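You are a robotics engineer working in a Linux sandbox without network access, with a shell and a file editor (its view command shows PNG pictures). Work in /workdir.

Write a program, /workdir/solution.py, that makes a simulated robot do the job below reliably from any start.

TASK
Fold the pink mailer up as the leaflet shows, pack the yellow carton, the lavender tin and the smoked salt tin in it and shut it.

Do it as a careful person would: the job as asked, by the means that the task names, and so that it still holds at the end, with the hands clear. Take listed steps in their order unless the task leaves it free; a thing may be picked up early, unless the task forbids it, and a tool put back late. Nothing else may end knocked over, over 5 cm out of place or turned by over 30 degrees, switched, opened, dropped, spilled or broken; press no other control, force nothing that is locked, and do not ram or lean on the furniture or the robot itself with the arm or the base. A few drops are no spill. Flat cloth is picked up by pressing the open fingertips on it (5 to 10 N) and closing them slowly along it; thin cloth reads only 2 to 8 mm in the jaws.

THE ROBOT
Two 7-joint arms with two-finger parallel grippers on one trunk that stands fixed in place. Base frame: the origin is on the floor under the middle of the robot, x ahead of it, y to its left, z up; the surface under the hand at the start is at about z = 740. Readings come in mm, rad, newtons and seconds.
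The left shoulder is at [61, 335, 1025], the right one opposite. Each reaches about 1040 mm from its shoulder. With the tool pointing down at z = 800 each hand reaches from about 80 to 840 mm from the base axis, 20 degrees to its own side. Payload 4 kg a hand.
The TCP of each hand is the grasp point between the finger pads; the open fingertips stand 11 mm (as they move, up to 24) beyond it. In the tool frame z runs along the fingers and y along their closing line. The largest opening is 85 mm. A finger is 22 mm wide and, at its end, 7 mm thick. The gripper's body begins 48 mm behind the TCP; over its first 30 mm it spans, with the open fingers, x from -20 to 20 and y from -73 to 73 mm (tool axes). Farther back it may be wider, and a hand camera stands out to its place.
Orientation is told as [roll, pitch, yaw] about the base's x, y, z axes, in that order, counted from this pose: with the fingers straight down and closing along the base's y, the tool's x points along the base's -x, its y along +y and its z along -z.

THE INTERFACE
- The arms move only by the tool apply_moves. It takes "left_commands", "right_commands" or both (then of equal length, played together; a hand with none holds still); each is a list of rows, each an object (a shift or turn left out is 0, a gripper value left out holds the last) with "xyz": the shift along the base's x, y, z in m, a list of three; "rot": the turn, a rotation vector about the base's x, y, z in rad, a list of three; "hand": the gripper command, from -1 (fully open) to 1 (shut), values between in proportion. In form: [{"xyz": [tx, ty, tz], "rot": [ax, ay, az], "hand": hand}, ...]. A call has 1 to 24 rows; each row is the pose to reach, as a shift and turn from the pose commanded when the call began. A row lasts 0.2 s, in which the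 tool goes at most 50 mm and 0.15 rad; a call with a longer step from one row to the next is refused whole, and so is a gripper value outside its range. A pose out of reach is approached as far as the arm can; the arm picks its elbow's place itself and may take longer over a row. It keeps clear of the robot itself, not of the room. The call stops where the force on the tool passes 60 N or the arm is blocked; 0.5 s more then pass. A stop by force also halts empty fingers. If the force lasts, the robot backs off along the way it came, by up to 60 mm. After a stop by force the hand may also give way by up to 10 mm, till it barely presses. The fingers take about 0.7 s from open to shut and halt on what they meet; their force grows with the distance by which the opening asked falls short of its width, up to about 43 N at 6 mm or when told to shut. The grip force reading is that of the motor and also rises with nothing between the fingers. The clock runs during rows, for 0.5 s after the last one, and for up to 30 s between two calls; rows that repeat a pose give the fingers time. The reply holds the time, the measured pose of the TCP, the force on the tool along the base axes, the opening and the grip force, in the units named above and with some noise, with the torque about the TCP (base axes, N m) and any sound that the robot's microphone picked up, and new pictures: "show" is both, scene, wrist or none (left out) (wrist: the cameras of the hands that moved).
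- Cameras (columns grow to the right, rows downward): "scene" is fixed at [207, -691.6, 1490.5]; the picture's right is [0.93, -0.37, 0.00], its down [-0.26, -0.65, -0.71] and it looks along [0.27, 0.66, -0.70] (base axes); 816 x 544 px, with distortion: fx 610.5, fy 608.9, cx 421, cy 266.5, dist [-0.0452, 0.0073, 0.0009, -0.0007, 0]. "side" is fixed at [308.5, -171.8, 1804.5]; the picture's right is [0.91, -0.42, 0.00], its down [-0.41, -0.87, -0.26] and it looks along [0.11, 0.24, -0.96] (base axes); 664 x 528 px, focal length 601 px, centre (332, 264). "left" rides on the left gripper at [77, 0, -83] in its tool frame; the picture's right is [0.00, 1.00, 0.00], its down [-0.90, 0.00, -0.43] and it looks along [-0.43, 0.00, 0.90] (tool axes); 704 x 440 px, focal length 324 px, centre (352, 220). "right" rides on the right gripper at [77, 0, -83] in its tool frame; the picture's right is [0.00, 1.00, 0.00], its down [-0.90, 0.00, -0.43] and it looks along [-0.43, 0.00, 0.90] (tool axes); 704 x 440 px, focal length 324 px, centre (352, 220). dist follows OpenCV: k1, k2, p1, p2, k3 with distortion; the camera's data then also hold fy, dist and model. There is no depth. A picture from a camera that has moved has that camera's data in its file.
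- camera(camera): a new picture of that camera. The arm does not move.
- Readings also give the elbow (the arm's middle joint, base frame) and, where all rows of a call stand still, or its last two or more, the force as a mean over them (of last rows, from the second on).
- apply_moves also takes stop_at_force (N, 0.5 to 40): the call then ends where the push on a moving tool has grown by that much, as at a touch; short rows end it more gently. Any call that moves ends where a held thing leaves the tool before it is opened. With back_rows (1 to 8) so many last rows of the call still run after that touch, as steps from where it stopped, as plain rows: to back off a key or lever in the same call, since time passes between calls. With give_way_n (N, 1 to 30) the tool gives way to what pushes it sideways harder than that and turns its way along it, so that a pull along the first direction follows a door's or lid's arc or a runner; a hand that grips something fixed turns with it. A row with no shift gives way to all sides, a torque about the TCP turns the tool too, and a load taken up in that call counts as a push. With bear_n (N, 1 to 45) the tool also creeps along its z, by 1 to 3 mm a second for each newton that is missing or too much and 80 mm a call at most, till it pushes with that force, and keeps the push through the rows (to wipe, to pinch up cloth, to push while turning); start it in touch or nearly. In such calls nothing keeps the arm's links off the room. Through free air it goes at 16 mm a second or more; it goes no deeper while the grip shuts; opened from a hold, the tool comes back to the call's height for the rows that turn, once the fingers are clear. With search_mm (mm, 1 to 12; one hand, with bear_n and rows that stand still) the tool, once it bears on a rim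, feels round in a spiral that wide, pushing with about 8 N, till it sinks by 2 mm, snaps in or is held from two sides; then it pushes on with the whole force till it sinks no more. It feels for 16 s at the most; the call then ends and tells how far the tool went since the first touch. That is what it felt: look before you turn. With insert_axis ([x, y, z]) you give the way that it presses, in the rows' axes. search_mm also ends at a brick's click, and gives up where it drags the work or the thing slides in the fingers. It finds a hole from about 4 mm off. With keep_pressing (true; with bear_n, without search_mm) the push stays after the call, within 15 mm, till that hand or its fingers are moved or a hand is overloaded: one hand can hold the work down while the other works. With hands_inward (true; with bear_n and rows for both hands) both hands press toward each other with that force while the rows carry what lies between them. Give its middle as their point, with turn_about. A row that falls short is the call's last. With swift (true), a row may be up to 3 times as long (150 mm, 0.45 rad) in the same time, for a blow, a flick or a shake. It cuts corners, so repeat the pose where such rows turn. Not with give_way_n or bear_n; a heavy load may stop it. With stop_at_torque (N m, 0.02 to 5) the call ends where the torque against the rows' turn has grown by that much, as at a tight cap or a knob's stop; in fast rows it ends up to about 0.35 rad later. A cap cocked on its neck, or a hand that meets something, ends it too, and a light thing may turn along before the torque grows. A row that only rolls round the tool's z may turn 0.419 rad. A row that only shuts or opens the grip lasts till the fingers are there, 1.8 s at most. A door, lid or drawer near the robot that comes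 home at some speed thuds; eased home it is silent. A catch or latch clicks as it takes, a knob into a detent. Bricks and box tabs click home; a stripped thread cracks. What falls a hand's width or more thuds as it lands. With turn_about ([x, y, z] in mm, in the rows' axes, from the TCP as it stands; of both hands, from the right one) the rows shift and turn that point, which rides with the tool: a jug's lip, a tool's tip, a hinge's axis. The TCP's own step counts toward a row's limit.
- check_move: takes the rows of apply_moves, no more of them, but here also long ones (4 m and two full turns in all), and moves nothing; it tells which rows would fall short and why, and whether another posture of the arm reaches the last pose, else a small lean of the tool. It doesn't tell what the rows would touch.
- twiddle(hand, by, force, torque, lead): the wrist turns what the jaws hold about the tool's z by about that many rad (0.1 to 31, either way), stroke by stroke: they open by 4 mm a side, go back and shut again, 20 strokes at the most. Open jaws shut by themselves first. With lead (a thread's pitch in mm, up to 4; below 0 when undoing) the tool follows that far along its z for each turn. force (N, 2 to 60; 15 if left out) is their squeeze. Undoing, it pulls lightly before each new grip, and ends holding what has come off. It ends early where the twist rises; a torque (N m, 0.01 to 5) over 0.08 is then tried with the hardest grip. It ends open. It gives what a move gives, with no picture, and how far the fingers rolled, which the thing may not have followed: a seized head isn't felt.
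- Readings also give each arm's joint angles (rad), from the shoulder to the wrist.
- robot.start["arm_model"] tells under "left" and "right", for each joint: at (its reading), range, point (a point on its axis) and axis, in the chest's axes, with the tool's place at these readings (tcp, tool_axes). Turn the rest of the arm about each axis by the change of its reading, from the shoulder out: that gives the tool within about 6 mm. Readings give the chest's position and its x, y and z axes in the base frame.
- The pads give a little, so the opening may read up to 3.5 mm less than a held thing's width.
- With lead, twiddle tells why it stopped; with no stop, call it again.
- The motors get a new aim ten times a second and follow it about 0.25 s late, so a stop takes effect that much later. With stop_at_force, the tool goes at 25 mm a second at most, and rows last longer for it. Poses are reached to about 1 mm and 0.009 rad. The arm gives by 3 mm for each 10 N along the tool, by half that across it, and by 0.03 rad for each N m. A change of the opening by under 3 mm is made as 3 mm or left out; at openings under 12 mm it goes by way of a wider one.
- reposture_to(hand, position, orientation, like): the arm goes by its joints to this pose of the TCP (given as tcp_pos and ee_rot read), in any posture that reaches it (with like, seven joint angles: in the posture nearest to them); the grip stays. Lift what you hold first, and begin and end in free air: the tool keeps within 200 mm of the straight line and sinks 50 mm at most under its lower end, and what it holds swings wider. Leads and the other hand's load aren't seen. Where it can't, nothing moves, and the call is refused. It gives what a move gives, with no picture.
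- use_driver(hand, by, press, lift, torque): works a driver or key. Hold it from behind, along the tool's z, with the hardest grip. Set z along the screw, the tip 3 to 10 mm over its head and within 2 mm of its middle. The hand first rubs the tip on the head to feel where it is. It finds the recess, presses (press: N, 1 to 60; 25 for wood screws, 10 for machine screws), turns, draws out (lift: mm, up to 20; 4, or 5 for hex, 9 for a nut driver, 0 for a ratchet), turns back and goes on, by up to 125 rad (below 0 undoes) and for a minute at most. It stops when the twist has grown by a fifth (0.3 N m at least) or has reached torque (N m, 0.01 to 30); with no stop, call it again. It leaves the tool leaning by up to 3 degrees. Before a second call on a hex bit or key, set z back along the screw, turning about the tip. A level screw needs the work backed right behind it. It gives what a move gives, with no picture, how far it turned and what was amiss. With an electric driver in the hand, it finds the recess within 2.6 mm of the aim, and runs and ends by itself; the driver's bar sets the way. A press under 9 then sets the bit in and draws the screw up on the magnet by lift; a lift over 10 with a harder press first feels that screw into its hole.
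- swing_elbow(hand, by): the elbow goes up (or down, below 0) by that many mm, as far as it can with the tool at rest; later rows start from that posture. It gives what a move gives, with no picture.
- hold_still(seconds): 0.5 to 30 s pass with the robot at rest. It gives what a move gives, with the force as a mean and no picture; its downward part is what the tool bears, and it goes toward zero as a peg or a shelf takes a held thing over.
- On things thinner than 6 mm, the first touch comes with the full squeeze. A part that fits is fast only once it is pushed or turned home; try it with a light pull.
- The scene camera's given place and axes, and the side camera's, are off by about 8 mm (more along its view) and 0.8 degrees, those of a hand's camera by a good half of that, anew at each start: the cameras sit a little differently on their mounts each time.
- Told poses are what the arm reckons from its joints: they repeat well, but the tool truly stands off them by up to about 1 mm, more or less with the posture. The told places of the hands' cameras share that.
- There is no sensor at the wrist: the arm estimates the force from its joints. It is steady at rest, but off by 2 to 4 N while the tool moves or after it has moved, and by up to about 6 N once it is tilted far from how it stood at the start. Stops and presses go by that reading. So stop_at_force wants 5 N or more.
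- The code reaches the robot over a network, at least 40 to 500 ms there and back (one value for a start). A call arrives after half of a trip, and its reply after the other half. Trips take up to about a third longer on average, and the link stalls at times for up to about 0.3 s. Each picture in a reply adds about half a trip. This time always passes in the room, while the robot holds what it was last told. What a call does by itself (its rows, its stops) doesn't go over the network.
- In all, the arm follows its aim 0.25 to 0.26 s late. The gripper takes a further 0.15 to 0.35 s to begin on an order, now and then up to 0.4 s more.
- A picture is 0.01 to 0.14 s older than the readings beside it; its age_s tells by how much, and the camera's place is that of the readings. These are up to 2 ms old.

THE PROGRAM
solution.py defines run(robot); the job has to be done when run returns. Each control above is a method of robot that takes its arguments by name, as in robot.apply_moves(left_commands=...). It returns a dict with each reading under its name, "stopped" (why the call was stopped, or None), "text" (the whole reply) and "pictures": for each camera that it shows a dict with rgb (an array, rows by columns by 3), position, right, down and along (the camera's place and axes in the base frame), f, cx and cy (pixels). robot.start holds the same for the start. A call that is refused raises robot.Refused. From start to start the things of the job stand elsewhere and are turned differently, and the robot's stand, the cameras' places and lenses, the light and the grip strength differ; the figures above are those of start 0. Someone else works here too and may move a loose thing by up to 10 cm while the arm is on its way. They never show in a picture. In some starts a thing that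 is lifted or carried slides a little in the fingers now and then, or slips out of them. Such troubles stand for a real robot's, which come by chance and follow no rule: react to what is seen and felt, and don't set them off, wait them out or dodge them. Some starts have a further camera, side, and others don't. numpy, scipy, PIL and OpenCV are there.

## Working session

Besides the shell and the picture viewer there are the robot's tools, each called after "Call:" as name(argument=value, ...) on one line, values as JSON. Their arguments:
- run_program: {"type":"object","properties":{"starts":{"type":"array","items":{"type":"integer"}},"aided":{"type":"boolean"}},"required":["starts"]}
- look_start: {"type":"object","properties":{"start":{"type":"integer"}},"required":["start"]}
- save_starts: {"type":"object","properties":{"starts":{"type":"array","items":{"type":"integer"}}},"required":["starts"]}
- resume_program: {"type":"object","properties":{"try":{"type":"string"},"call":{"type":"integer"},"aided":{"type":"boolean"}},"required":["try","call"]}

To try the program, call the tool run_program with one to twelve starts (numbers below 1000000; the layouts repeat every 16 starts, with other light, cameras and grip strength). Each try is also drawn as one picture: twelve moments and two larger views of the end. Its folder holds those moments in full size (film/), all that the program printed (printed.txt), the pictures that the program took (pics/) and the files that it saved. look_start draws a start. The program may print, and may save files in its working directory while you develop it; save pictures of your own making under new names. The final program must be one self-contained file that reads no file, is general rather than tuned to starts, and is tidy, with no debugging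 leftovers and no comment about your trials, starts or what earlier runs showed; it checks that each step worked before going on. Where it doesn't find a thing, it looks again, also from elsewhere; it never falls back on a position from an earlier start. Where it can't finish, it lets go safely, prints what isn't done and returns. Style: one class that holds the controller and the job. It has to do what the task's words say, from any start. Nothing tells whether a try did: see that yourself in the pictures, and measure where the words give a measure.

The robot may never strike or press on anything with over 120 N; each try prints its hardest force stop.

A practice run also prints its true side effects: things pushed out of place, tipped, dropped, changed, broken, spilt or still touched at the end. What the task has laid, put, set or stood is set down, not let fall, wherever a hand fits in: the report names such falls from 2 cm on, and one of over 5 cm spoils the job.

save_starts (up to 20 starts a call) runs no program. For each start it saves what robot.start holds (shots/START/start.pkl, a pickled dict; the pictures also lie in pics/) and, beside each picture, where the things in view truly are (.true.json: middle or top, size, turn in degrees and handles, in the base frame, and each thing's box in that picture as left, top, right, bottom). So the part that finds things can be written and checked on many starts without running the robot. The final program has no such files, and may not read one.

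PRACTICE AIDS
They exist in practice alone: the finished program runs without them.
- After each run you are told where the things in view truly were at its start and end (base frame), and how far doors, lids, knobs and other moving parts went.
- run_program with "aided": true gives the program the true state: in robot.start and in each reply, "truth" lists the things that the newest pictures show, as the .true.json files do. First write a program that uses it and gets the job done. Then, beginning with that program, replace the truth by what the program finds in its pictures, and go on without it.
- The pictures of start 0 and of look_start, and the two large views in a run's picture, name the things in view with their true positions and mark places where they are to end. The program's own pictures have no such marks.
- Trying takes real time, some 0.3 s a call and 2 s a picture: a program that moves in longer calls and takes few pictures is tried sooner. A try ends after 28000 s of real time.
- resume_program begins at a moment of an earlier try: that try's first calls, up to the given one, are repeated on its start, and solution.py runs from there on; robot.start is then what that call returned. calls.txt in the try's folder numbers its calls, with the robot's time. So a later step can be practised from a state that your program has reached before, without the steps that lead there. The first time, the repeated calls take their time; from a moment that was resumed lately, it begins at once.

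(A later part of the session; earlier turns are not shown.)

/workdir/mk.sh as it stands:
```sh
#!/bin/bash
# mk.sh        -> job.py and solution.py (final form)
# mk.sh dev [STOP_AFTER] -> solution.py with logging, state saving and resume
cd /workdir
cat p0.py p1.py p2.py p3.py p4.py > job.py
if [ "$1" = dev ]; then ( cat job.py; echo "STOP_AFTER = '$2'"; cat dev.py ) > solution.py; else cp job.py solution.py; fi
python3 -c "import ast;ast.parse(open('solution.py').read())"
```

```bash
cd /workdir; cat p3.py; cat dev.py
```

```text
    # ---------------------------------------------------------------- finding the things and room to work

    def find_blank(self, views):
        for _ in range(2):
            place = self.rough_place(views, 'blank')
            if place is not None:
                self.model.update(zip(POSE, place))
                self.model['yaw'] = wrap(self.model['yaw'] + 90) - 90
                return True
            views = [self.picture(hand) for hand in SIDES] + self.room_pictures()
        return False

    def take_posture(self, waypoints):
        """Brings both arms to their waypoints with the elbows outward, nearer to the shoulder if need be."""
        waiting = dict(waypoints)
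        for nearer in (0.0, 0.0, 0.12, 0.25):
            for hand, (tcp, axes, opening) in list(waiting.items()):
                position = tcp + nearer * (np.array([250, SHOULDER[hand][1], tcp[2]]) - tcp)
                try:
                    self.take(self.robot.reposture_to(
                        hand=hand, position=position.tolist(), like=[-0.4, 0.5, -1.0, 1.45, 0.45, 1.4, 2.5],
                        orientation=Rotation.from_matrix(axes @ TOOL_DOWN).as_euler('xyz').tolist()))
                except self.robot.Refused:
                    continue
                self.resync()
                del waiting[hand]
        if waiting:
            raise RuntimeError('an arm cannot take its working posture')

    def keep_posture(self):
        """Sets an arm right, high over the table, whose wrist has flipped or whose elbow has swung inward."""
        for hand, s in SIDES.items():
            angles = self.reply[hand + '_joint angles']
            if angles[2] > 0.2 or angles[5] < 0:
                high = self.in_base((400, self.model['y'] - 280 * s, 330), TOOL_DOWN, 30)
                self.go(**{hand: [self.lookout(hand, 250), high]})
                self.take_posture({hand: high})
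                self.go(hold=1, **{hand: [self.lookout(hand, 250), self.lookout(hand)]})

    def survey(self):
        """Finds the blank, the tray and the items, and measures how the hand cameras sit on their mounts."""
        room = [self.make_view(name, picture) for name, picture in self.reply.get('pictures', {}).items()]
        seen = self.find_blank(room)
        for x, y in ((450, 200), (450, -100), (550, 50)):
            if seen:
                x, y = (self.model['x'], self.model['y']) + 78 * polar(self.model['yaw'] + 90)
            over = {hand: self.in_base((x - 40, y - 150 * s, 225), TOOL_DOWN, 30) for hand, s in SIDES.items()}
            self.take_posture(over)
            views = []
            for ways in (over,
                         {hand: self.in_base((x + 20, y - 130 * s, 170), upright((1, 0)), 30)
                          for hand, s in SIDES.items()},
                         {hand: self.in_base((x - 40, y - 170 * s, 130), lean((0, -s), 25, (0, s)), 30)
                          for hand, s in SIDES.items()}):
                self.go(hold=1, **ways)
                views += [self.picture(hand) for hand in SIDES]
            seen = self.find_blank(views)
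            if not seen:
                continue
            model = self.match_silhouette(views, self.model, dict(x=6, y=6, yaw=2))[0]
            model = self.match_edges(views, model, {'x': 30, 'y': 30, 'yaw': 10, **MOUNT}, (20, 16, 12, 9, 6, 4, 3, 3))
            if min(self.edge_support([view], model)[1].mean() for view in views) < 0.55:
                continue
            self.model = model
            self.resync()
            self.span = panel_corners(model)[..., 0].min(), panel_corners(model)[..., 0].max()
            self.find_tray(room + views)
            return
        raise RuntimeError('the flat mailer was not found')

    def find_tray(self, views):
        for y in (None, -150, -350):
            if y:
                self.go(right=self.in_base((480, y, 260), TOOL_DOWN, 30), hold=1)
                views = [self.picture('right')] + self.room_pictures()
            self.tray = self.rough_place(views, 'tray')
            if self.tray is not None:
                for name in ITEMS:
                    place = self.rough_place(views, name, self.tray)
                    self.items[name] = self.tray if place is None else place
                return
        raise RuntimeError('the tray was not found')

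    def work_place(self, before, behind, beside):
        """A pose for the mailer, square to the robot, with this much free table before and behind the middle
        of its floor and beside it toward the tray."""
        x = min(max(425, self.span[0] + before), self.span[1] - behind)
        y = 230
        flap = np.array([(u, -v) for u in (-60, 0, 60) for v in np.linspace(0, beside - 15, 12)])
        walls = np.array([(u, -140) for u in range(-120, 230, 20)])
        while self.tray_gap(np.vstack([flap, walls]) + (x, y)) < 15:
            y += 3
        return dict(x=x, y=y, yaw=-90.0)

    def slide_to(self, goal, grip, **other):
        """Slides the mailer to a pose, round the tray; grip names the hand and gives its waypoint."""
        start, way = self.model, []
        for part in np.linspace(0, 1, 7)[1:]:
            self.model = {**start, **{key: start[key] + part * (goal[key] - start[key]) for key in POSE}}
            if part < 1:
                self.model['x'] -= max(panel_corners(self.model)[..., 0].max() - self.span[1], 0)
                while self.tray_gap(panel_corners(self.model)[..., :2].reshape(-1, 2)) < 25:
                    self.model['y'] += 5
            way.append(grip[1]())
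        self.go(step=30, hold=1, **{grip[0]: way}, **{hand: [make()] for hand, make in other.items()})

    # ---------------------------------------------------------------- ways of holding the mailer

    def pinch(self, hand, opening=0.0, y=-54.0, z=27.0):
        """The waypoint with the fingers on both faces of the front wall."""
        s = SIDES[hand]
        return self.at((s * (32 + (z - 27) * 0.4), y, z), lean((s, 0), 22, (-s, 0)), opening)

    def pinch_front(self, hand):
        y = -54 - 33 * polar(self.model['front'])[0]
        self.go(**{hand: [self.pinch(hand, 50, y - 4, 125), self.pinch(hand, 50, y, 80)]})
        self.go(step=30, hold=3, **{hand: [self.pinch(hand, 50, y), self.pinch(hand)]})
        if not 1 < self.gap(hand) < 6:
            raise RuntimeError('the front wall is not in the fingers')
        self.model['front'] = 90.0

    def free_front(self, hand, rest):
        """Opens the pinch, following the front wall as it springs back to about its rest angle."""
        y = -54 - 27 * polar(rest)[0]
        self.go(step=6, **{hand: [self.pinch(hand, 30, (y - 54) / 2)] + [self.pinch(hand, 50, y)] * 2})
        self.go(**{hand: self.pinch(hand, 50, y, 110)})
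        self.model['front'] = rest

    def side_grip(self, hand, opening=0.0, z=25.0, y=-13.0, x=84.5):
        """The waypoint with the fingers astride a double side wall."""
        return self.at((SIDES[hand] * x, y, z), lean((0, -1), 6, (0, -1)), opening)

    def grip_side(self, hand, y=-13.0):
        self.go(**{hand: [self.side_grip(hand, 30, 105, y - 12), self.side_grip(hand, 30, 26, y)]})
        self.go(hold=3, **{hand: self.side_grip(hand, 0, 26, y)})
        if not 6 < self.gap(hand) < 13:
            raise RuntimeError('the %s wall is not in the fingers' % hand)

    def free_side(self, hand, y=-13.0):
        self.go(**{hand: [self.side_grip(hand, 30, 26, y)] * 3 + [self.side_grip(hand, 30, 105, y - 12)]})

    def slide_by_wall(self, goal, **other):
        """Slides the mailer to a pose by its left wall, which the left hand has gripped."""
        self.slide_to(goal, ('left', lambda: self.side_grip('left', 0, 26, -25)), **other)

    def slide_back(self):
        """Brings the folded mailer, while its lid stands open, back to its work place if it has been shifted."""
        goal = self.work_place(75, 150, 150)
        astray = max(abs(self.model[key] - goal[key]) / limit for key, limit in zip(POSE, (30, 30, 10)))
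        if astray > 1 and len(self.locked) == 2 and self.lid_angle() < 20:
            self.grip_side('left', -25)
            self.slide_by_wall(goal, right=lambda: self.lookout('right', 250))
            self.free_side('left', -25)
            self.inspect()

    def on_flap(self, hand, z):
        """The waypoint with the open fingertips over the flat side flap."""
        s = SIDES[hand]
        return self.touch((s * (190 + max(z, 0) / 12), 0, z), -EZ, lean((s, 0), 30, (-s, 0)), 66)

    def hold_flap(self, hand):
        self.go(**{hand: self.on_flap(hand, 25)})
        self.press(hand, self.on_flap(hand, -13))

    def on_floor(self, hand, z):
        """The waypoint with the open fingertips over the mailer's floor, in front of the standing lid."""
        y = np.interp(z, (25, 70, 110), (-10, -30, -50))
        return self.touch((17 * SIDES[hand], y, z), -EZ, lean((0, -1), 16, (0, -1)), 56)

    def on_rim(self, z):
        """The waypoint with the left hand's open fingertips over the top of the left wall."""
        return self.at((np.interp(z, (70, 100, 205), (-93, -105, -135)), 0, z), lean((-1, 0), 22, (-1, 0)), 56)

    def hold_rim(self):
        self.go(left=[self.at((-200, -25, 150), lean((-1, 0), 22, (0, 1)), 56),
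                      self.at((-190, 0, 130), lean((-1, 0), 22, (-1, 0)), 56), self.on_rim(100), self.on_rim(70)])
        self.press('left', self.on_rim(53))

    def free_rim(self):
        self.go(left=[self.on_rim(70), self.on_rim(100), self.at((-190, 0, 130), lean((-1, 0), 22, (-1, 0)), 30),
                      self.at((-200, -25, 150), lean((-1, 0), 22, (0, 1)), 30)])

    # ---------------------------------------------------------------- front and back wall

    def raise_front(self):
        """One hand holds the floor down; a finger of the other lifts the front wall by its edge and
        pushes it over."""
        pusher = 'right' if self.model['yaw'] > -115 else 'left'
        holder, s = OTHER[pusher], SIDES[pusher]
        holding = turn(EZ, -self.model['yaw']) @ lean((0, s), 30, (-1, 0))

        def hold(y, z):
            return self.touch((-5 * s, y, z), -EZ, holding)

        def finger(out, z):
            return self.touch((30 * s, -65 - out, z), -EZ, lean((s, 0), 12, (0, 1)))

        self.go(**{holder: [self.aim[holder], hold(33, 40)], pusher: [finger(68, 130), finger(68, 110)]})
        self.press(holder, hold(33, BOARD - 12))
        low = BOARD - 12 * np.clip(37 / self.push(holder), 1, 1.7)
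        self.confirm(pusher)
        self.go(step=30, **{pusher: finger(68, 11)})
        self.go(step=6, **{holder: hold(31, low), pusher: finger(68, -1)})
        # The edge is pushed hard enough to rise by friction; the holder pulls against that, or the blank would slide.
        self.go(step=6, hold=1, **{holder: [hold(29, low), hold(23, low)], pusher: [finger(61, -1), finger(53, -1)]})
        push = -polar(self.model['yaw'] + 90) @ self.reply[pusher + '_contact_force'][:2]
        depth = 8 + np.clip(0.6 * (18 - push), -2, 7)
        # The fingertip rides on the edge all the way over; the holder eases off as the wall comes up.
        angles = 0, *range(0, 50, 5), *range(50, 136, 10), 135
        easing = [hold(np.interp(a, (45, 80), (31 - depth, 31)), np.interp(a, (70, 100), (low, 0.6 * low)))
                  for a in angles]
        riding = [finger(*((61 - depth, 55) * polar(a) - (0, 1))) for a in angles]
        self.go(step=10, hold=1, **{holder: easing, pusher: riding})
        self.go(step=14, **{pusher: finger(-25, 75)})
        self.go(**{pusher: finger(20, 130), holder: [hold(33, 30), hold(33, 110)]})
        self.model['front'] = 75.0

    def lid_edge(self, back):
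        """The waypoint with the left finger behind the far edge of the lid, at this angle of the back wall."""
        y, z = 218 * polar(back)
        return self.at((-20, y + 68, z - 23.5), upright((1, 0)))

    def raise_back(self):
        """The right hand takes the front wall, slides the blank to a free place and tips the floor up against
        the back wall, which the left holds down.  The left then gets under the lid and lifts it."""
        self.pinch_front('right')
        self.slide_to(self.work_place(60, 302, 230), ('right', lambda: self.pinch('right')),
                      left=lambda: self.lookout('left'))
        self.confirm('left')

        def hold(z):
            return self.touch((-45, 95, z), -EZ, lean((-1, 0.35), 31, (0, 1)))

        def tipped(angle):
            y, z = 108 * polar(angle)
            return self.at((32, 54 - y, z + 27), lean((1, 0), 22, (-1, 0)))

        behind = self.at((-20, 290, 150), upright((1, 0)))
        if self.model['back'] < 12:
            self.go(left=[self.at((-110, 95, 110), lean((-1, 0.35), 31, (0, 1))), hold(40)])
            self.press('left', hold(-14))
            self.go(right=[tipped(a) for a in range(7, 78, 7)], hold=2)
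            self.go(right=[tipped(a) for a in (70, 60, 50, 42)])
            aside = self.at((-200, 130, 145), lean((-1, 0.35), 31, (0, 1)))
            self.go(left=[self.at((-60, 100, 45), lean((-1, 0.35), 31, (0, 1))), aside], step=40)
            self.go(right=[tipped(a) for a in (35, 25, 15, 8, 3, 0)],
                    left=[aside, aside, self.at((-120, 230, 190), lean((-1, 0), 10, (1, 1))), behind])
        else:
            self.go(left=[self.at((-120, 230, 190), lean((-1, 0), 10, (1, 0))), behind])
        self.go(left=[self.lid_edge(a) for a in (*range(22, 100, 7), 104)], hold=3)
        self.go(left=[self.lid_edge(a) for a in range(95, 54, -10)] + [self.at((-20, 210, 230), upright((1, 0)))])
        self.model['back'] = 38.0
        self.slide_to(self.work_place(75, 190, 268), ('right', lambda: self.pinch('right')),
                      left=lambda: self.lookout('left', 200))
        self.free_front('right', 52.0)

    def on_wall(self, end, x, angle, radius, axes):
        """The waypoint with a fingertip on the outside of the back (end 1) or front (end -1) wall."""
        along, inward = polar(angle) * (end, 1), polar(angle + 90) * (end, 1)
        return self.touch((x, *((54 * end, 1.5) + radius * along - 1.5 * inward)), (0, *inward), axes)

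    def set_back(self):
        """Folds the back wall right over and holds it there, so that it springs back to upright."""
        axes = lean((0, 1), 8, (1, 0))
        rest = self.model['back']
        self.hold_flap('right')
        self.confirm('left')
        y, z = 220 * polar(rest - 4)
        start = [self.at((-190, 70 + y / 2, 200), lean((-1, 0), 10, (1, 0))),
                 self.at((-20, y + 72, max(z + 60, 190)), upright((1, 0)))]
        face = (108, 195), (116, 195), (124, 195), (130, 195), (133, 150), (135, 100), (137, 56)
        self.go(left=start + [self.lid_edge(a) for a in np.linspace(min(rest - 4, 90), 98, 9)]
                + [self.on_wall(1, -10, *f, axes) for f in face])
        self.go(left=self.at((-10, 8, 30), axes))
        self.bear_down('left', [self.at((-10, y, z), axes) for y, z in ((3, 19), (2, 14), (1, 9.5), (2, 5), (4, 1))])
        self.wait(10)
        face = (160, 47), (150, 50), (137, 54), (135, 100), (133, 150), (130, 195), (122, 195), (114, 195), (106, 195)
        self.go(left=[self.on_wall(1, -10, *f, axes) for f in face] + [self.lid_edge(a) for a in range(100, 74, -5)]
                + [self.at((-200, 135, 180), lean((-1, 0), 20, (1, 0)))])
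        self.go(right=self.on_flap('right', 60))
        self.model['back'] = 95.0

    def set_front(self):
        """Folds the front wall right over and holds it there, so that it springs back to upright."""
        axes = lean((0, -1), 8, (-1, 0))
        self.hold_flap('left')
        self.confirm('right')
        way = [self.at(p, axes) for p in ((150, -125, 110), (25, -125, 90), (25, -122, 28), (25, -90, 34))]
        self.go(right=way + [self.on_wall(-1, 25, *f, axes) for f in ((100, 48), (120, 52), (135, 52))], step=30)
        self.go(right=[self.on_wall(-1, 25, *f, axes) for f in ((148, 51), (160, 47), (172, 46))], hold=1)
        self.wait(10)
        face = (160, 47), (150, 50), (135, 52), (120, 52), (100, 50), (90, 48), (80, 48), (70, 48)
        self.go(right=[self.on_wall(-1, 25, *f, axes) for f in face], step=10)
        self.go(right=self.at((40, -95, 110), axes), left=self.on_flap('left', 60))
        self.model['front'] = 92.0

    # ---------------------------------------------------------------- ears and side walls

    def fold_ears(self, hand):
        """The other hand holds the floor; a finger swings each ear of this side well past square."""
        s, holder = SIDES[hand], OTHER[hand]
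        self.go(**{holder: [self.on_floor(holder, z) for z in (110, 70, 25)]})
        self.press(holder, self.on_floor(holder, -9))
        self.confirm(hand)
        square = lean((s, 0), 50, (0, -1))
        self.go(**{hand: self.at((s * 175, -60, 100), square)})
        for end, name in ((-1, hand + ' front ear'), (1, hand + ' back ear')):
            def finger(angle, radius=33.0, z=13.0):
                x, y = radius * polar(angle)
                axes = lean((s, end * np.interp(angle, (-30, 60), (0, -0.25))), 50, (0, -1))
                return self.at((s * (84.5 + x), end * (56 - y), z), axes)

            if self.model[name] >= EAR_FOLDED:
                continue
            way = [self.at((s * 170, -120, 60), square)] if end < 0 else [self.at((s * 165, 0, 25), square)]
            way += [self.at((s * 160, end * 118, 16), square), finger(-76, 60)]
            way += [finger(a, np.interp(a, (-60, -15), (44, 33))) for a in range(-60, 136, 15)]
            self.go(hold=5, **{hand: way})
            way = [finger(a) for a in (115, 95, 75, 55)] + [finger(45, 55, 20), self.at((s * 160, 0, 25), square)]
            self.go(**{hand: way})
            self.model[name] = 86.0
        self.go(**{hand: self.at((s * 185, -15, 100), lean((s, 0), 40, (0, -1))),
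                   holder: [self.on_floor(holder, z) for z in (25, 70, 110)]})

    def lift_flap(self, hand, pivot, tilt):
        """The holding hand tilts the mailer about a line pivot mm to its side, a finger gets under the raised
        side flap and creases it by standing it up once."""
        s, holder = SIDES[hand], OTHER[hand]
        axes = lean((s, 0), 55, (-s, 0))
        level = self.aim[holder]
        yaw = turn(EZ, self.model['yaw'])
        line, roll = yaw @ (-s * pivot, 0, 0) + (self.model['x'], self.model['y'], TABLE), turn(yaw @ EY, -s * tilt)
        tilted = line + roll @ (level[0] - line), roll @ level[1], 0.0
        self.go(hold=1, **{hand: [self.at((s * 245, -10, 70), axes), self.at((s * 240, -10, 14), axes)],
                           holder: [level, tilted]})
        self.go(**{hand: self.at((s * 192, -10, 13), axes)})
        self.go(step=12, **{holder: level})

        def finger(angle, push):
            return self.at(side_point(s, angle, 7, 6, 34) + (-s * push, -12, 0) - 11 * axes[:, 0], axes)

        way = [finger(a, a / 30) for a in (*range(14, 92, 11), 91, 91)] + [finger(a, -2) for a in (78, 64, 50, 36, 24)]
        way += [self.at((s * 235, -12, 50), axes), self.at((s * 215, -12, 120), lean((s, 0), 35, (-s, 0)), 30)]
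        self.go(hold=1, **{hand: way})

    def roll_flap(self, hand):
        """Stands the outer wall up with one open finger and rolls the inner wall over the ears, till the
        fingers squeeze the two walls together."""
        s = SIDES[hand]

        def finger(point, tilt, opening=55.0, offset=6.0):
            axes = turn(EX, 6) @ lean((s, 0), tilt, (0, -1))
            inward = axes[:, 1] * -np.sign(axes[0, 1]) * s
            return self.at(point - inward * (opening / 2 + offset) + (0, -13, 0), axes, opening)

        def squeeze(kink, along, tilt):
            top = min(0.72 * kink, 92)
            point = side_point(s, 90, top, kink - top, along)
            return finger(point, tilt, (91 - s * point[0]) / polar(tilt)[0], 0)

        kink = np.clip(self.model[hand + ' top'] + self.model[hand + ' inner'], 20, 80)
        start = side_point(s, 24, kink / 2, kink / 2, 44)
        self.go(**{hand: [finger(start + (s * 50, 0, 35), 30), finger(start + (s * 30, 0, -12), 30)]})
        self.go(**{hand: [finger(side_point(s, a, kink / 2, kink / 2, 44), 35) for a in range(24, 91, 6)]})
        self.go(**{hand: [finger(side_point(s, 90, k / 2, k / 2, 44), 39.4 - k / 5)
                          for k in range(30, 91, 10) if k > kink]})
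        self.go(hold=1, **{hand: [squeeze(100, 42, 17), squeeze(110, 42, 13), squeeze(120, 42, 9)] + [
            squeeze(k, 24 + k * 0.15, max(0, 56 - k * 0.4)) for k in range(126, 157, 6)]})
        rising = [self.side_grip(hand, opening, z, x=min(85, 90.5 - opening / 2))
                  for opening, z in ((26, 20), (22, 21), (18, 23), (14, 25), (0, 26))]
        self.go(hold=4, **{hand: rising})
        for _ in range(3):
            if self.gap(hand) < 12:
                break
            # The inner wall has stuck short of upright: its crease gets time to yield before the next squeeze.
            self.wait(4)
            self.go(hold=1, **{hand: [self.side_grip(hand, 30, 26, x=83)] * 3 + [self.side_grip(hand, 30, 19, x=76)]})
            self.go(hold=4, **{hand: rising})

    def lock_side(self, hand):
        """The inner finger holds the tabs over their slots and strokes them in; then the shut fingers press
        on the top of the double wall."""
        self.go(hold=3, **{hand: [self.side_grip(hand, 0, 24, x=90)] * 2 + [self.side_grip(hand, 13, 22, x=90)]})
        self.go(step=2, hold=1, **{hand: self.side_grip(hand, 13, 13, x=90)})
        if not self.clicks:
            self.go(step=2, hold=1, **{hand: [self.side_grip(hand, 13, z, x=96) for z in (13, 6)]})
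        self.go(**{hand: [self.side_grip(hand, opening, z, x=85)
                          for opening, z in ((13, 13), (24, 13), (24, 15), (24, 74))]})
        self.go(hold=3, **{hand: self.side_grip(hand, 0, 74, x=83)})
        for z in (57, 53, 49, 45):
            self.go(step=8, hold=2, **{hand: self.side_grip(hand, 0, z, x=82.5)})
            if self.push(hand) > 30:
                break
        self.go(**{hand: [self.side_grip(hand, 0, 74, x=83), self.side_grip(hand, 30, 105, -25, 100)]})

    def fold_side(self, hand):
        """Raises an outer side wall and rolls its inner wall in.  The other hand holds the front wall or,
        once that is done, its own side wall."""
        holder, names = OTHER[hand], [hand + part for part in (' outer', ' top', ' inner')]
        if holder in self.locked:
            self.grip_side(holder)
        else:
            self.pinch_front(holder)
            self.slide_to(self.work_place(75, 150, 268), (holder, lambda: self.pinch(holder)),
                          **{hand: lambda: self.lookout(hand)})
        self.confirm(hand)
        for _ in range(3):
            if self.model[names[0]] > 25:
                break
            self.lift_flap(hand, *((89.5, 7) if holder in self.locked else (213, 8)))
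            self.loose |= set(names)
            self.confirm(hand, {names[0]: (0, 63)})
        else:
            raise RuntimeError('the %s flap does not come up' % hand)
        self.roll_flap(hand)
        self.model.update(dict.fromkeys(names, 54.0))
        self.lock_side(hand)
        if self.clicks:
            self.locked.add(hand)
            self.model.update(dict.fromkeys(names + [hand + ' front ear', hand + ' back ear'], 90.0))
        if holder not in self.locked:
            return self.free_front(holder, 90.0)
        if hand in self.locked:
            self.slide_to(self.work_place(75, 150, 150), (holder, lambda: self.side_grip(holder, 0, 26)),
                          **{hand: lambda: self.lookout(hand)})
        self.free_side(holder)

import glob, pickle, time
np.set_printoptions(precision=1, suppress=True, linewidth=200)
NAMES = {'front': 'front wall', 'back': 'back wall', 'lid': 'lid', 'tuck': 'tuck flap', **{'%s %s' % (s, a): '%s %s' % (s, b) for s in SIDES for a, b in (('front ear', 'front ear'), ('back ear', 'back ear'), ('outer', 'outer wall'), ('top', 'wall top'), ('inner', 'inner wall'), ('wing', 'lid wing'))}}
def short(k): return k if ' ' not in k else ''.join(w[0] for w in k.split())
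class Stop(Exception): pass
class Dev(MailerJob):
    def __init__(s, robot):
        s.T = {}; s.n = 0; s.skip = None; s.looks = []; s.out = open('log.txt', 'a') if not getattr(robot, 'dry', 0) is True else None
        super().__init__(robot); s.note(robot.start)
        if robot.start['clock'] > 1:
            for f in sorted(glob.glob('/workdir/runs/*/state_*.pkl'))[::-1]:
                if abs(float(f.split('_')[-1][:-4]) - robot.start['clock']) > 2.5: continue
                d = pickle.load(open(f, 'rb'))
                if all(np.linalg.norm(np.array(d['reply'][h + '_tcp_pos']) - robot.start[h + '_tcp_pos']) < 1.5 for h in SIDES):
                    d.pop('reply'); s.__dict__.update(d); s.saved = set(s.loose), dict(s.model); print('resumed', f, s.skip); break
            else: raise Stop('no state')
    def say(s, *a):
        if s.out: print('[%d %.0fs]' % (s.n, s.reply['clock']), *a, file=s.out, flush=True)
    def note(s, r):
        tr = r.get('truth') or []
        if isinstance(tr, dict): tr = tr.get('things', tr)
        for t in tr: s.T[t['name']] = t
    def take(s, r):
        super().take(r); s.n += 1; s.note(r)
        if r.get('stopped'): s.say('STOP', r['stopped'][:110])
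        for l in r['text'].splitlines():
            if l.startswith('heard') or 'out of reach' in l: s.say(l[:130])
    def tip(s, h):
        p, R = s.tool_pose(h); p = p + R[:, 2] * tip_length(min(s.gap(h), 85)); return np.array([*s.to_mailer(p), p[2] - TABLE])
    def go(s, step=45.0, hold=0, feel=None, **ways):
        try: super().go(step, hold, feel, **ways)
        finally: s.say('  go', *['%s %s F%s o%.1f' % (h[0].upper(), s.tip(h), turn(EZ, -s.model['yaw']) @ s.reply[h + '_contact_force'], s.gap(h)) for h in SIDES])
        if getattr(s, 'watch', None):
            h = s.watch; s.T = {k: v for k, v in s.T.items() if k == 'pink mailer'}
            s.take(s.robot.camera(camera='scene')); t = s.true()
            s.say('    WALL clicks', s.clicks, *['%s=%.0f' % (short(k), t[k]) for k in t if k.startswith(h) and 'wing' not in k or k in ('front', 'back')], 'pose err', np.array([t[k] - s.model[k] for k in POSE]))
    def roll_flap(s, hand):
        s.watch = hand; super().roll_flap(hand)
    def lock_side(s, hand):
        super().lock_side(hand); s.watch = None
    def true(s):
        if 'pink mailer' not in s.T: return {}
        m = s.T['pink mailer']; out = dict(x=m['centre'][0], y=m['centre'][1], yaw=m['yaw'])
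        out.update({k: s.T['pink mailer ' + n]['now'] for k, n in NAMES.items() if 'pink mailer ' + n in s.T}); return out
    def state(s, m):
        t = s.true(); f = lambda k: '%s=%.0f' % (short(k), m[k]) + ('(%.0f)' % t[k] if k in t and abs(t[k] - m[k]) > (1.5 if k in POSE else 3) else '')
        return ' '.join(f(k) for k in POSE + FOLDS if k in POSE or abs(m[k]) > 0.5 or abs(t.get(k, 0)) > 3)
    def fit_mailer(s, views, model, folds):
        t0 = time.process_time(); m, sup = super().fit_mailer(views, model, folds)
        s.say('LOOK', ''.join(v['name'][0] for v in views), 'sup %.2f cpu %.1f' % (sup, time.process_time() - t0), s.state(m)); s.sup = sup
        s.looks.append(dict(n=s.n, cams=[v['name'] for v in views], model=dict(model), folds=folds, loose=set(s.loose), fit=dict(m), sup=sup, true=s.true(), reply={k: v for k, v in s.reply.items() if k not in ('pictures', 'text', 'truth')}))
        pickle.dump(s.looks, open('looks.pkl', 'wb')); return m, sup
    def spot_item(s, name, hand='right'):
        ok = super().spot_item(name, hand); t = s.T.get(name)
        s.say('SPOT', name, ok, s.items[name], t and (t['centre'], t['yaw'], t['tilt']))
        s.looks.append(dict(n=s.n, cams=[hand], model=dict(s.model), item=name, place=s.items[name], tray=s.tray, true=t, reply={k: v for k, v in s.reply.items() if k not in ('pictures', 'text', 'truth')}))
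        pickle.dump(s.looks, open('looks.pkl', 'wb')); return ok
    def survey(s):
        if s.skip: return
        super().survey(); s.say('survey', s.state(s.model), s.items, s.span)
    def attempt(s, what, action, done, folds=None):
        if s.skip and s.skip != what: return
        if s.skip: s.loose, s.model = s.saved
        s.skip = what; s.say('=====', what); n0 = s.n; count = [0]
        if s.out: pickle.dump({k: ({a: b for a, b in v.items() if a != 'pictures'} if k == 'reply' else v) for k, v in s.__dict__.items() if k not in ('robot', 'out', 'looks')}, open('state_%.1f.pkl' % s.reply['clock'], 'wb'))
        s.skip = None; before = s.model.copy()
        def counted(): count[0] += 1; action()
        try: super().attempt(what, counted, done, folds)
        finally:
            t = s.true(); keys = [k for k in FOLDS if abs(s.model[k] - before[k]) > 8 or abs(t.get(k, s.model[k]) - s.model[k]) > 8]
            line = ['%d-%d %.0fs %s x%d sup %.2f' % (n0, s.n, s.reply['clock'], what.split(' the ')[-1], count[0], getattr(s, 'sup', 0)), *['%s=%.0f' % (short(k), s.model[k]) + ('(%.0f)' % t[k] if k in t else '') for k in keys]]
            s.say('DONE', *line)
            if count[0] > 1 or getattr(s, 'sup', 0) < 0.75: print(*line)
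        if STOP_AFTER and STOP_AFTER in what: raise Stop()
def run(robot):
    try: Dev(robot).run()
    except Stop as e: print('stop', e)
```

```bash
cd /workdir; ./mk.sh; awk 'length>120' solution.py | wc -l; grep -nE "open\(|pickle|truth|debug|START" solution.py; python3 -m pyflakes solution.py 2>&1 | head; cp solution.py old/final_v9.py; mkdir -p old/v9parts; cp p?.py old/v9parts/; md5sum solution.py; diff old/final_v8.py solution.py
```

```text
0
python3.13: No module named pyflakes
def1dae5ab01b159ae696dd09b3322a3  solution.py
411a412,418
>         if 'lavender' in name:
>             # From straight above only a thin, pale rim shows; its round label tells it from cloth of that tint.
>             contours, links = cv2.findContours(np.uint8(view['blue'] > 0.12), cv2.RETR_CCOMP, cv2.CHAIN_APPROX_SIMPLE)
>             for k, hole in enumerate(contours):
>                 disc = np.pi * cv2.minEnclosingCircle(hole)[1] ** 2
>                 if links[0, k, 3] >= 0 and cv2.contourArea(hole) > max(0.75 * disc, 300):
>                     cv2.fillPoly(mask, [hole], 1)
854a862,865
>     def slide_by_wall(self, goal, **other):
>         """Slides the mailer to a pose by its left wall, which the left hand has gripped."""
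>         self.slide_to(goal, ('left', lambda: self.side_grip('left', 0, 26, -25)), **other)
> 
861,862c872
<             self.slide_to(goal, ('left', lambda: self.side_grip('left', 0, 26, -25)),
<                           right=lambda: self.lookout('right', 250))
---
>             self.slide_by_wall(goal, right=lambda: self.lookout('right', 250))
1245a1256,1262
>         second = name == ITEMS[2] and self.to_mailer(self.items[ITEMS[1]])[0] < 0
>         home, beside = self.model, self.to_mailer(self.items[name])[0]
>         room = 215 - beside if name in self.slipped and 0 < beside < 205 else 0
>         if room:
>             # The item has fallen too close by for the open fingers; the mailer is drawn away till it is picked up.
>             self.grip_side('left', -25)
>             self.slide_by_wall({**home, 'y': home['y'] + room})
1249d1265
<         second = name == ITEMS[2] and self.to_mailer(self.items[ITEMS[1]])[0] < 0
1256c1272,1277
<         self.go(right=self.round_lid(spot(185, -24, 38)), step=35)
---
>         self.go(right=self.round_lid(spot(185 + room, -24, 38)), step=35)
>         if room:
>             self.slide_by_wall(home)
>             self.load = name, spot(185, -24, 3)
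>             self.free_side('left', -25)
>             self.go(left=self.lookout('left'), hold=1)
```

Call:
run_program(starts=[228,229,230,231,232,233,234,235,236,237,238,239])

```text
start 228: the program ran to its end; ended at 569 s after 269 calls; force stops 0; side effects: none; picture: runs/094_start228/film.png
truly, at the start (base frame, mm): pink mailer middle [403.0, 201.0, 741.0], turned -20.0 degrees; yellow carton middle [501.0, -37.0, 755.0], turned -104.0 degrees; pink mailer inside top [404.0, 205.0, 743.0], turned -20.0 degrees; lavender tin middle [657.0, -74.0, 756.0], turned -104.0 degrees; smoked salt tin middle [579.0, -55.0, 756.0], turned -104.0 degrees; pink mailer right back ear middle [533.0, 242.0, 741.0], turned to 0.0 degrees (shut 90.0, open 0.0); pink mailer right lid wing middle [554.0, 324.0, 741.0], turned to 0.0 degrees (shut 90.0, open 0.0); pink mailer back wall middle [432.0, 281.0, 741.0], turned to -0.0 degrees (shut 90.0, open 0.0); pink mailer lid middle [461.0, 359.0, 741.0], turned to -0.0 degrees (shut 90.0, open 0.0); pink mailer right outer wall middle [514.0, 160.0, 741.0], turned to -0.0 degrees (shut 90.0, open 0.0); pink mailer right wall top middle [546.0, 148.0, 741.0], turned to 0.0 degrees (shut 90.0, open 0.0); mailer leaflet middle [755.0, 308.0, 873.0], turned -99.0 degrees; pink mailer right inner wall middle [577.0, 137.0, 741.0], turned to 0.0 degrees (shut 90.0, open 0.0); pink mailer tuck flap middle [488.0, 433.0, 741.0], turned to -0.0 degrees (shut 90.0, open 0.0); pink mailer right front ear middle [476.0, 86.0, 741.0], turned to -0.0 degrees (shut 90.0, open 0.0); pink mailer left lid wing middle [368.0, 393.0, 741.0], turned to 0.0 degrees (shut 90.0, open 0.0)
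truly, at the end (base frame, mm): pink mailer middle [427.0, 232.0, 741.0], turned -91.0 degrees; yellow carton middle [404.0, 232.0, 754.0], turned -92.0 degrees; pink mailer inside top [431.0, 231.0, 743.0], turned -91.0 degrees; lavender tin middle [451.0, 277.0, 755.0], turned -102.0 degrees; smoked salt tin middle [451.0, 211.0, 755.0], turned -105.0 degrees; pink mailer right wall top middle [425.0, 146.0, 803.0], turned to 89.9 degrees (shut 90.0, open 0.0); pink mailer left wall top middle [429.0, 317.0, 802.0], turned to 93.3 degrees (shut 90.0, open 0.0); pink mailer right outer wall middle [425.0, 143.0, 772.0], turned to 89.5 degrees (shut 90.0, open 0.0); pink mailer right lid wing middle [426.0, 154.0, 778.0], turned to 89.0 degrees (shut 90.0, open 0.0); pink mailer right inner wall middle [425.0, 150.0, 773.0], turned to 89.4 degrees (shut 90.0, open 0.0); pink mailer left outer wall middle [429.0, 320.0, 772.0], turned to 89.6 degrees (shut 90.0, open 0.0); pink mailer right front ear middle [394.0, 147.0, 771.0], turned to 89.5 degrees (shut 90.0, open 0.0); pink mailer left lid wing middle [430.0, 309.0, 778.0], turned to 89.0 degrees (shut 90.0, open 0.0); pink mailer left front ear middle [399.0, 317.0, 771.0], turned to 89.5 degrees (shut 90.0, open 0.0); pink mailer left inner wall middle [429.0, 313.0, 772.0], turned to 86.0 degrees (shut 90.0, open 0.0); pink mailer right back ear middle [455.0, 146.0, 770.0], turned to 89.5 degrees (shut 90.0, open 0.0)
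truly, parts that move: pink mailer right back ear turns from 90 (shut) to 0 (open) degrees: 0 at the start, -78.8 to 171.5 on the way, 89.5 at the end; pink mailer right lid wing turns from 90 (shut) to 0 (open) degrees: 0 at the start, -0.2 to 163.9 on the way, 89 at the end; pink mailer back wall turns from 90 (shut) to 0 (open) degrees: -0 at the start, -0 to 163.7 on the way, 91.2 at the end; pink mailer lid turns from 90 (shut) to 0 (open) degrees: -0 at the start, -2.1 to 91.3 on the way, 91.3 at the end; pink mailer right outer wall turns from 90 (shut) to 0 (open) degrees: -0 at the start, -0 to 90.4 on the way, 89.5 at the end; pink mailer right wall top turns from 90 (shut) to 0 (open) degrees: 0 at the start, -0.6 to 98.9 on the way, 89.9 at the end; pink mailer right inner wall turns from 90 (shut) to 0 (open) degrees: 0 at the start, 0 to 108.9 on the way, 89.4 at the end; pink mailer tuck flap turns from 90 (shut) to 0 (open) degrees: -0 at the start, -0 to 127 on the way, 88.3 at the end
The mailer is folded, packed and shut.

start 229: the program ran to its end; ended at 582 s after 269 calls; force stops 0; side effects: none; picture: runs/094_start229/film.png
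truly, at the start (base frame, mm): pink mailer middle [449.0, 220.0, 741.0], turned -41.0 degrees; yellow carton middle [498.0, -324.0, 755.0], turned 8.0 degrees; pink mailer inside top [452.0, 223.0, 743.0], turned -41.0 degrees; lavender tin middle [477.0, -166.0, 756.0], turned 8.0 degrees; smoked salt tin middle [488.0, -245.0, 756.0], turned 8.0 degrees; orange prep tray middle [488.0, -247.0, 745.0], turned 8.0 degrees; napkin middle [626.0, -484.0, 757.0], its own corners [[604.0, -485.0, 740.0], [559.0, -557.0, 741.0], [653.0, -486.0, 741.0], [661.0, -360.0, 743.0]], 23% lying open; pink mailer right front ear middle [476.0, 85.0, 741.0], turned to -0.0 degrees (shut 90.0, open 0.0); pink mailer front wall middle [394.0, 157.0, 741.0], turned to 0.0 degrees (shut 90.0, open 0.0); pink mailer right outer wall middle [539.0, 141.0, 741.0], turned to -0.0 degrees (shut 90.0, open 0.0); pink mailer right wall top middle [564.0, 118.0, 741.0], turned to 0.0 degrees (shut 90.0, open 0.0); pink mailer right inner wall middle [589.0, 96.0, 741.0], turned to 0.0 degrees (shut 90.0, open 0.0); pink mailer left front ear middle [313.0, 229.0, 741.0], turned to -0.0 degrees (shut 90.0, open 0.0); pink mailer right back ear middle [586.0, 210.0, 741.0], turned to 0.0 degrees (shut 90.0, open 0.0); pink mailer back wall middle [505.0, 283.0, 741.0], turned to -0.0 degrees (shut 90.0, open 0.0); pink mailer left outer wall middle [360.0, 298.0, 741.0], turned to -0.0 degrees (shut 90.0, open 0.0)
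truly, at the end (base frame, mm): pink mailer middle [425.0, 229.0, 741.0], turned -90.0 degrees; yellow carton middle [400.0, 227.0, 754.0], turned 90.0 degrees; pink mailer inside top [429.0, 229.0, 743.0], turned -90.0 degrees; lavender tin middle [449.0, 272.0, 755.0], turned 26.0 degrees; smoked salt tin middle [447.0, 208.0, 755.0], turned 11.0 degrees; pink mailer right wall top middle [425.0, 143.0, 803.0], turned to 90.4 degrees (shut 90.0, open 0.0); pink mailer left wall top middle [425.0, 314.0, 802.0], turned to 92.9 degrees (shut 90.0, open 0.0); pink mailer right outer wall middle [425.0, 140.0, 772.0], turned to 89.5 degrees (shut 90.0, open 0.0); pink mailer right lid wing middle [426.0, 151.0, 778.0], turned to 89.6 degrees (shut 90.0, open 0.0); pink mailer left outer wall middle [425.0, 317.0, 772.0], turned to 89.6 degrees (shut 90.0, open 0.0); pink mailer left lid wing middle [426.0, 306.0, 778.0], turned to 89.0 degrees (shut 90.0, open 0.0); pink mailer right front ear middle [394.0, 143.0, 771.0], turned to 89.5 degrees (shut 90.0, open 0.0); pink mailer right inner wall middle [425.0, 147.0, 772.0], turned to 88.9 degrees (shut 90.0, open 0.0); pink mailer left front ear middle [394.0, 314.0, 771.0], turned to 89.5 degrees (shut 90.0, open 0.0); pink mailer left inner wall middle [425.0, 310.0, 772.0], turned to 86.4 degrees (shut 90.0, open 0.0); pink mailer right back ear middle [454.0, 143.0, 770.0], turned to 89.5 degrees (shut 90.0, open 0.0)
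truly, parts that move: pink mailer right front ear turns from 90 (shut) to 0 (open) degrees: -0 at the start, -61.3 to 158.2 on the way, 89.5 at the end; pink mailer front wall turns from 90 (shut) to 0 (open) degrees: 0 at the start, 0 to 157.6 on the way, 89.3 at the end; pink mailer right outer wall turns from 90 (shut) to 0 (open) degrees: -0 at the start, -0 to 90.5 on the way, 89.5 at the end; pink mailer right wall top turns from 90 (shut) to 0 (open) degrees: 0 at the start, -0.6 to 98.3 on the way, 90.4 at the end; pink mailer right inner wall turns from 90 (shut) to 0 (open) degrees: 0 at the start, 0 to 109.1 on the way, 88.9 at the end; pink mailer left front ear turns from 90 (shut) to 0 (open) degrees: -0 at the start, -61.3 to 158.7 on the way, 89.5 at the end; pink mailer right back ear turns from 90 (shut) to 0 (open) degrees: 0 at the start, -78.8 to 172 on the way, 89.5 at the end; pink mailer back wall turns from 90 (shut) to 0 (open) degrees: -0 at the start, -0.1 to 163.8 on the way, 91.1 at the end
The mailer is folded, packed and shut.

start 230: the program ran to its end; ended at 511 s after 266 calls; force stops 0; side effects: none; picture: runs/094_start230/film.png
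truly, at the start (base frame, mm): pink mailer middle [464.0, 230.0, 741.0], turned -73.0 degrees; yellow carton middle [673.0, 49.0, 755.0], turned -174.0 degrees; pink mailer inside top [468.0, 231.0, 743.0], turned -73.0 degrees; lavender tin middle [690.0, -110.0, 756.0], turned -174.0 degrees; smoked salt tin middle [682.0, -30.0, 756.0], turned -174.0 degrees; pink mailer left back ear middle [512.0, 358.0, 741.0], turned to 0.0 degrees (shut 90.0, open 0.0); pink mailer left outer wall middle [429.0, 344.0, 741.0], turned to -0.0 degrees (shut 90.0, open 0.0); pink mailer left wall top middle [420.0, 376.0, 741.0], turned to 0.0 degrees (shut 90.0, open 0.0); pink mailer left lid wing middle [596.0, 373.0, 741.0], turned to 0.0 degrees (shut 90.0, open 0.0); pink mailer left inner wall middle [410.0, 408.0, 741.0], turned to 0.0 degrees (shut 90.0, open 0.0); pink mailer back wall middle [545.0, 254.0, 741.0], turned to -0.0 degrees (shut 90.0, open 0.0); pink mailer lid middle [624.0, 278.0, 741.0], turned to -0.0 degrees (shut 90.0, open 0.0); pink mailer left front ear middle [353.0, 310.0, 741.0], turned to -0.0 degrees (shut 90.0, open 0.0); orange prep tray middle [681.0, -28.0, 745.0], turned -174.0 degrees; pink mailer right inner wall middle [518.0, 51.0, 741.0], turned to 0.0 degrees (shut 90.0, open 0.0); pink mailer front wall middle [383.0, 205.0, 741.0], turned to 0.0 degrees (shut 90.0, open 0.0)
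truly, at the end (base frame, mm): pink mailer middle [425.0, 262.0, 741.0], turned -91.0 degrees; yellow carton middle [402.0, 265.0, 754.0], turned -92.0 degrees; pink mailer inside top [429.0, 262.0, 743.0], turned -91.0 degrees; lavender tin middle [448.0, 308.0, 755.0], turned -173.0 degrees; smoked salt tin middle [447.0, 244.0, 755.0], turned -175.0 degrees; pink mailer right wall top middle [423.0, 177.0, 803.0], turned to 90.4 degrees (shut 90.0, open 0.0); pink mailer left wall top middle [427.0, 348.0, 802.0], turned to 92.8 degrees (shut 90.0, open 0.0); pink mailer right outer wall middle [423.0, 174.0, 772.0], turned to 89.5 degrees (shut 90.0, open 0.0); pink mailer right lid wing middle [424.0, 185.0, 778.0], turned to 89.0 degrees (shut 90.0, open 0.0); pink mailer left outer wall middle [427.0, 351.0, 772.0], turned to 89.6 degrees (shut 90.0, open 0.0); pink mailer left lid wing middle [428.0, 340.0, 778.0], turned to 89.0 degrees (shut 90.0, open 0.0); pink mailer right inner wall middle [423.0, 181.0, 772.0], turned to 89.0 degrees (shut 90.0, open 0.0); pink mailer left front ear middle [396.0, 348.0, 771.0], turned to 89.5 degrees (shut 90.0, open 0.0); pink mailer right front ear middle [393.0, 178.0, 771.0], turned to 89.5 degrees (shut 90.0, open 0.0); pink mailer left inner wall middle [427.0, 344.0, 772.0], turned to 86.5 degrees (shut 90.0, open 0.0); pink mailer right back ear middle [453.0, 177.0, 770.0], turned to 89.5 degrees (shut 90.0, open 0.0)
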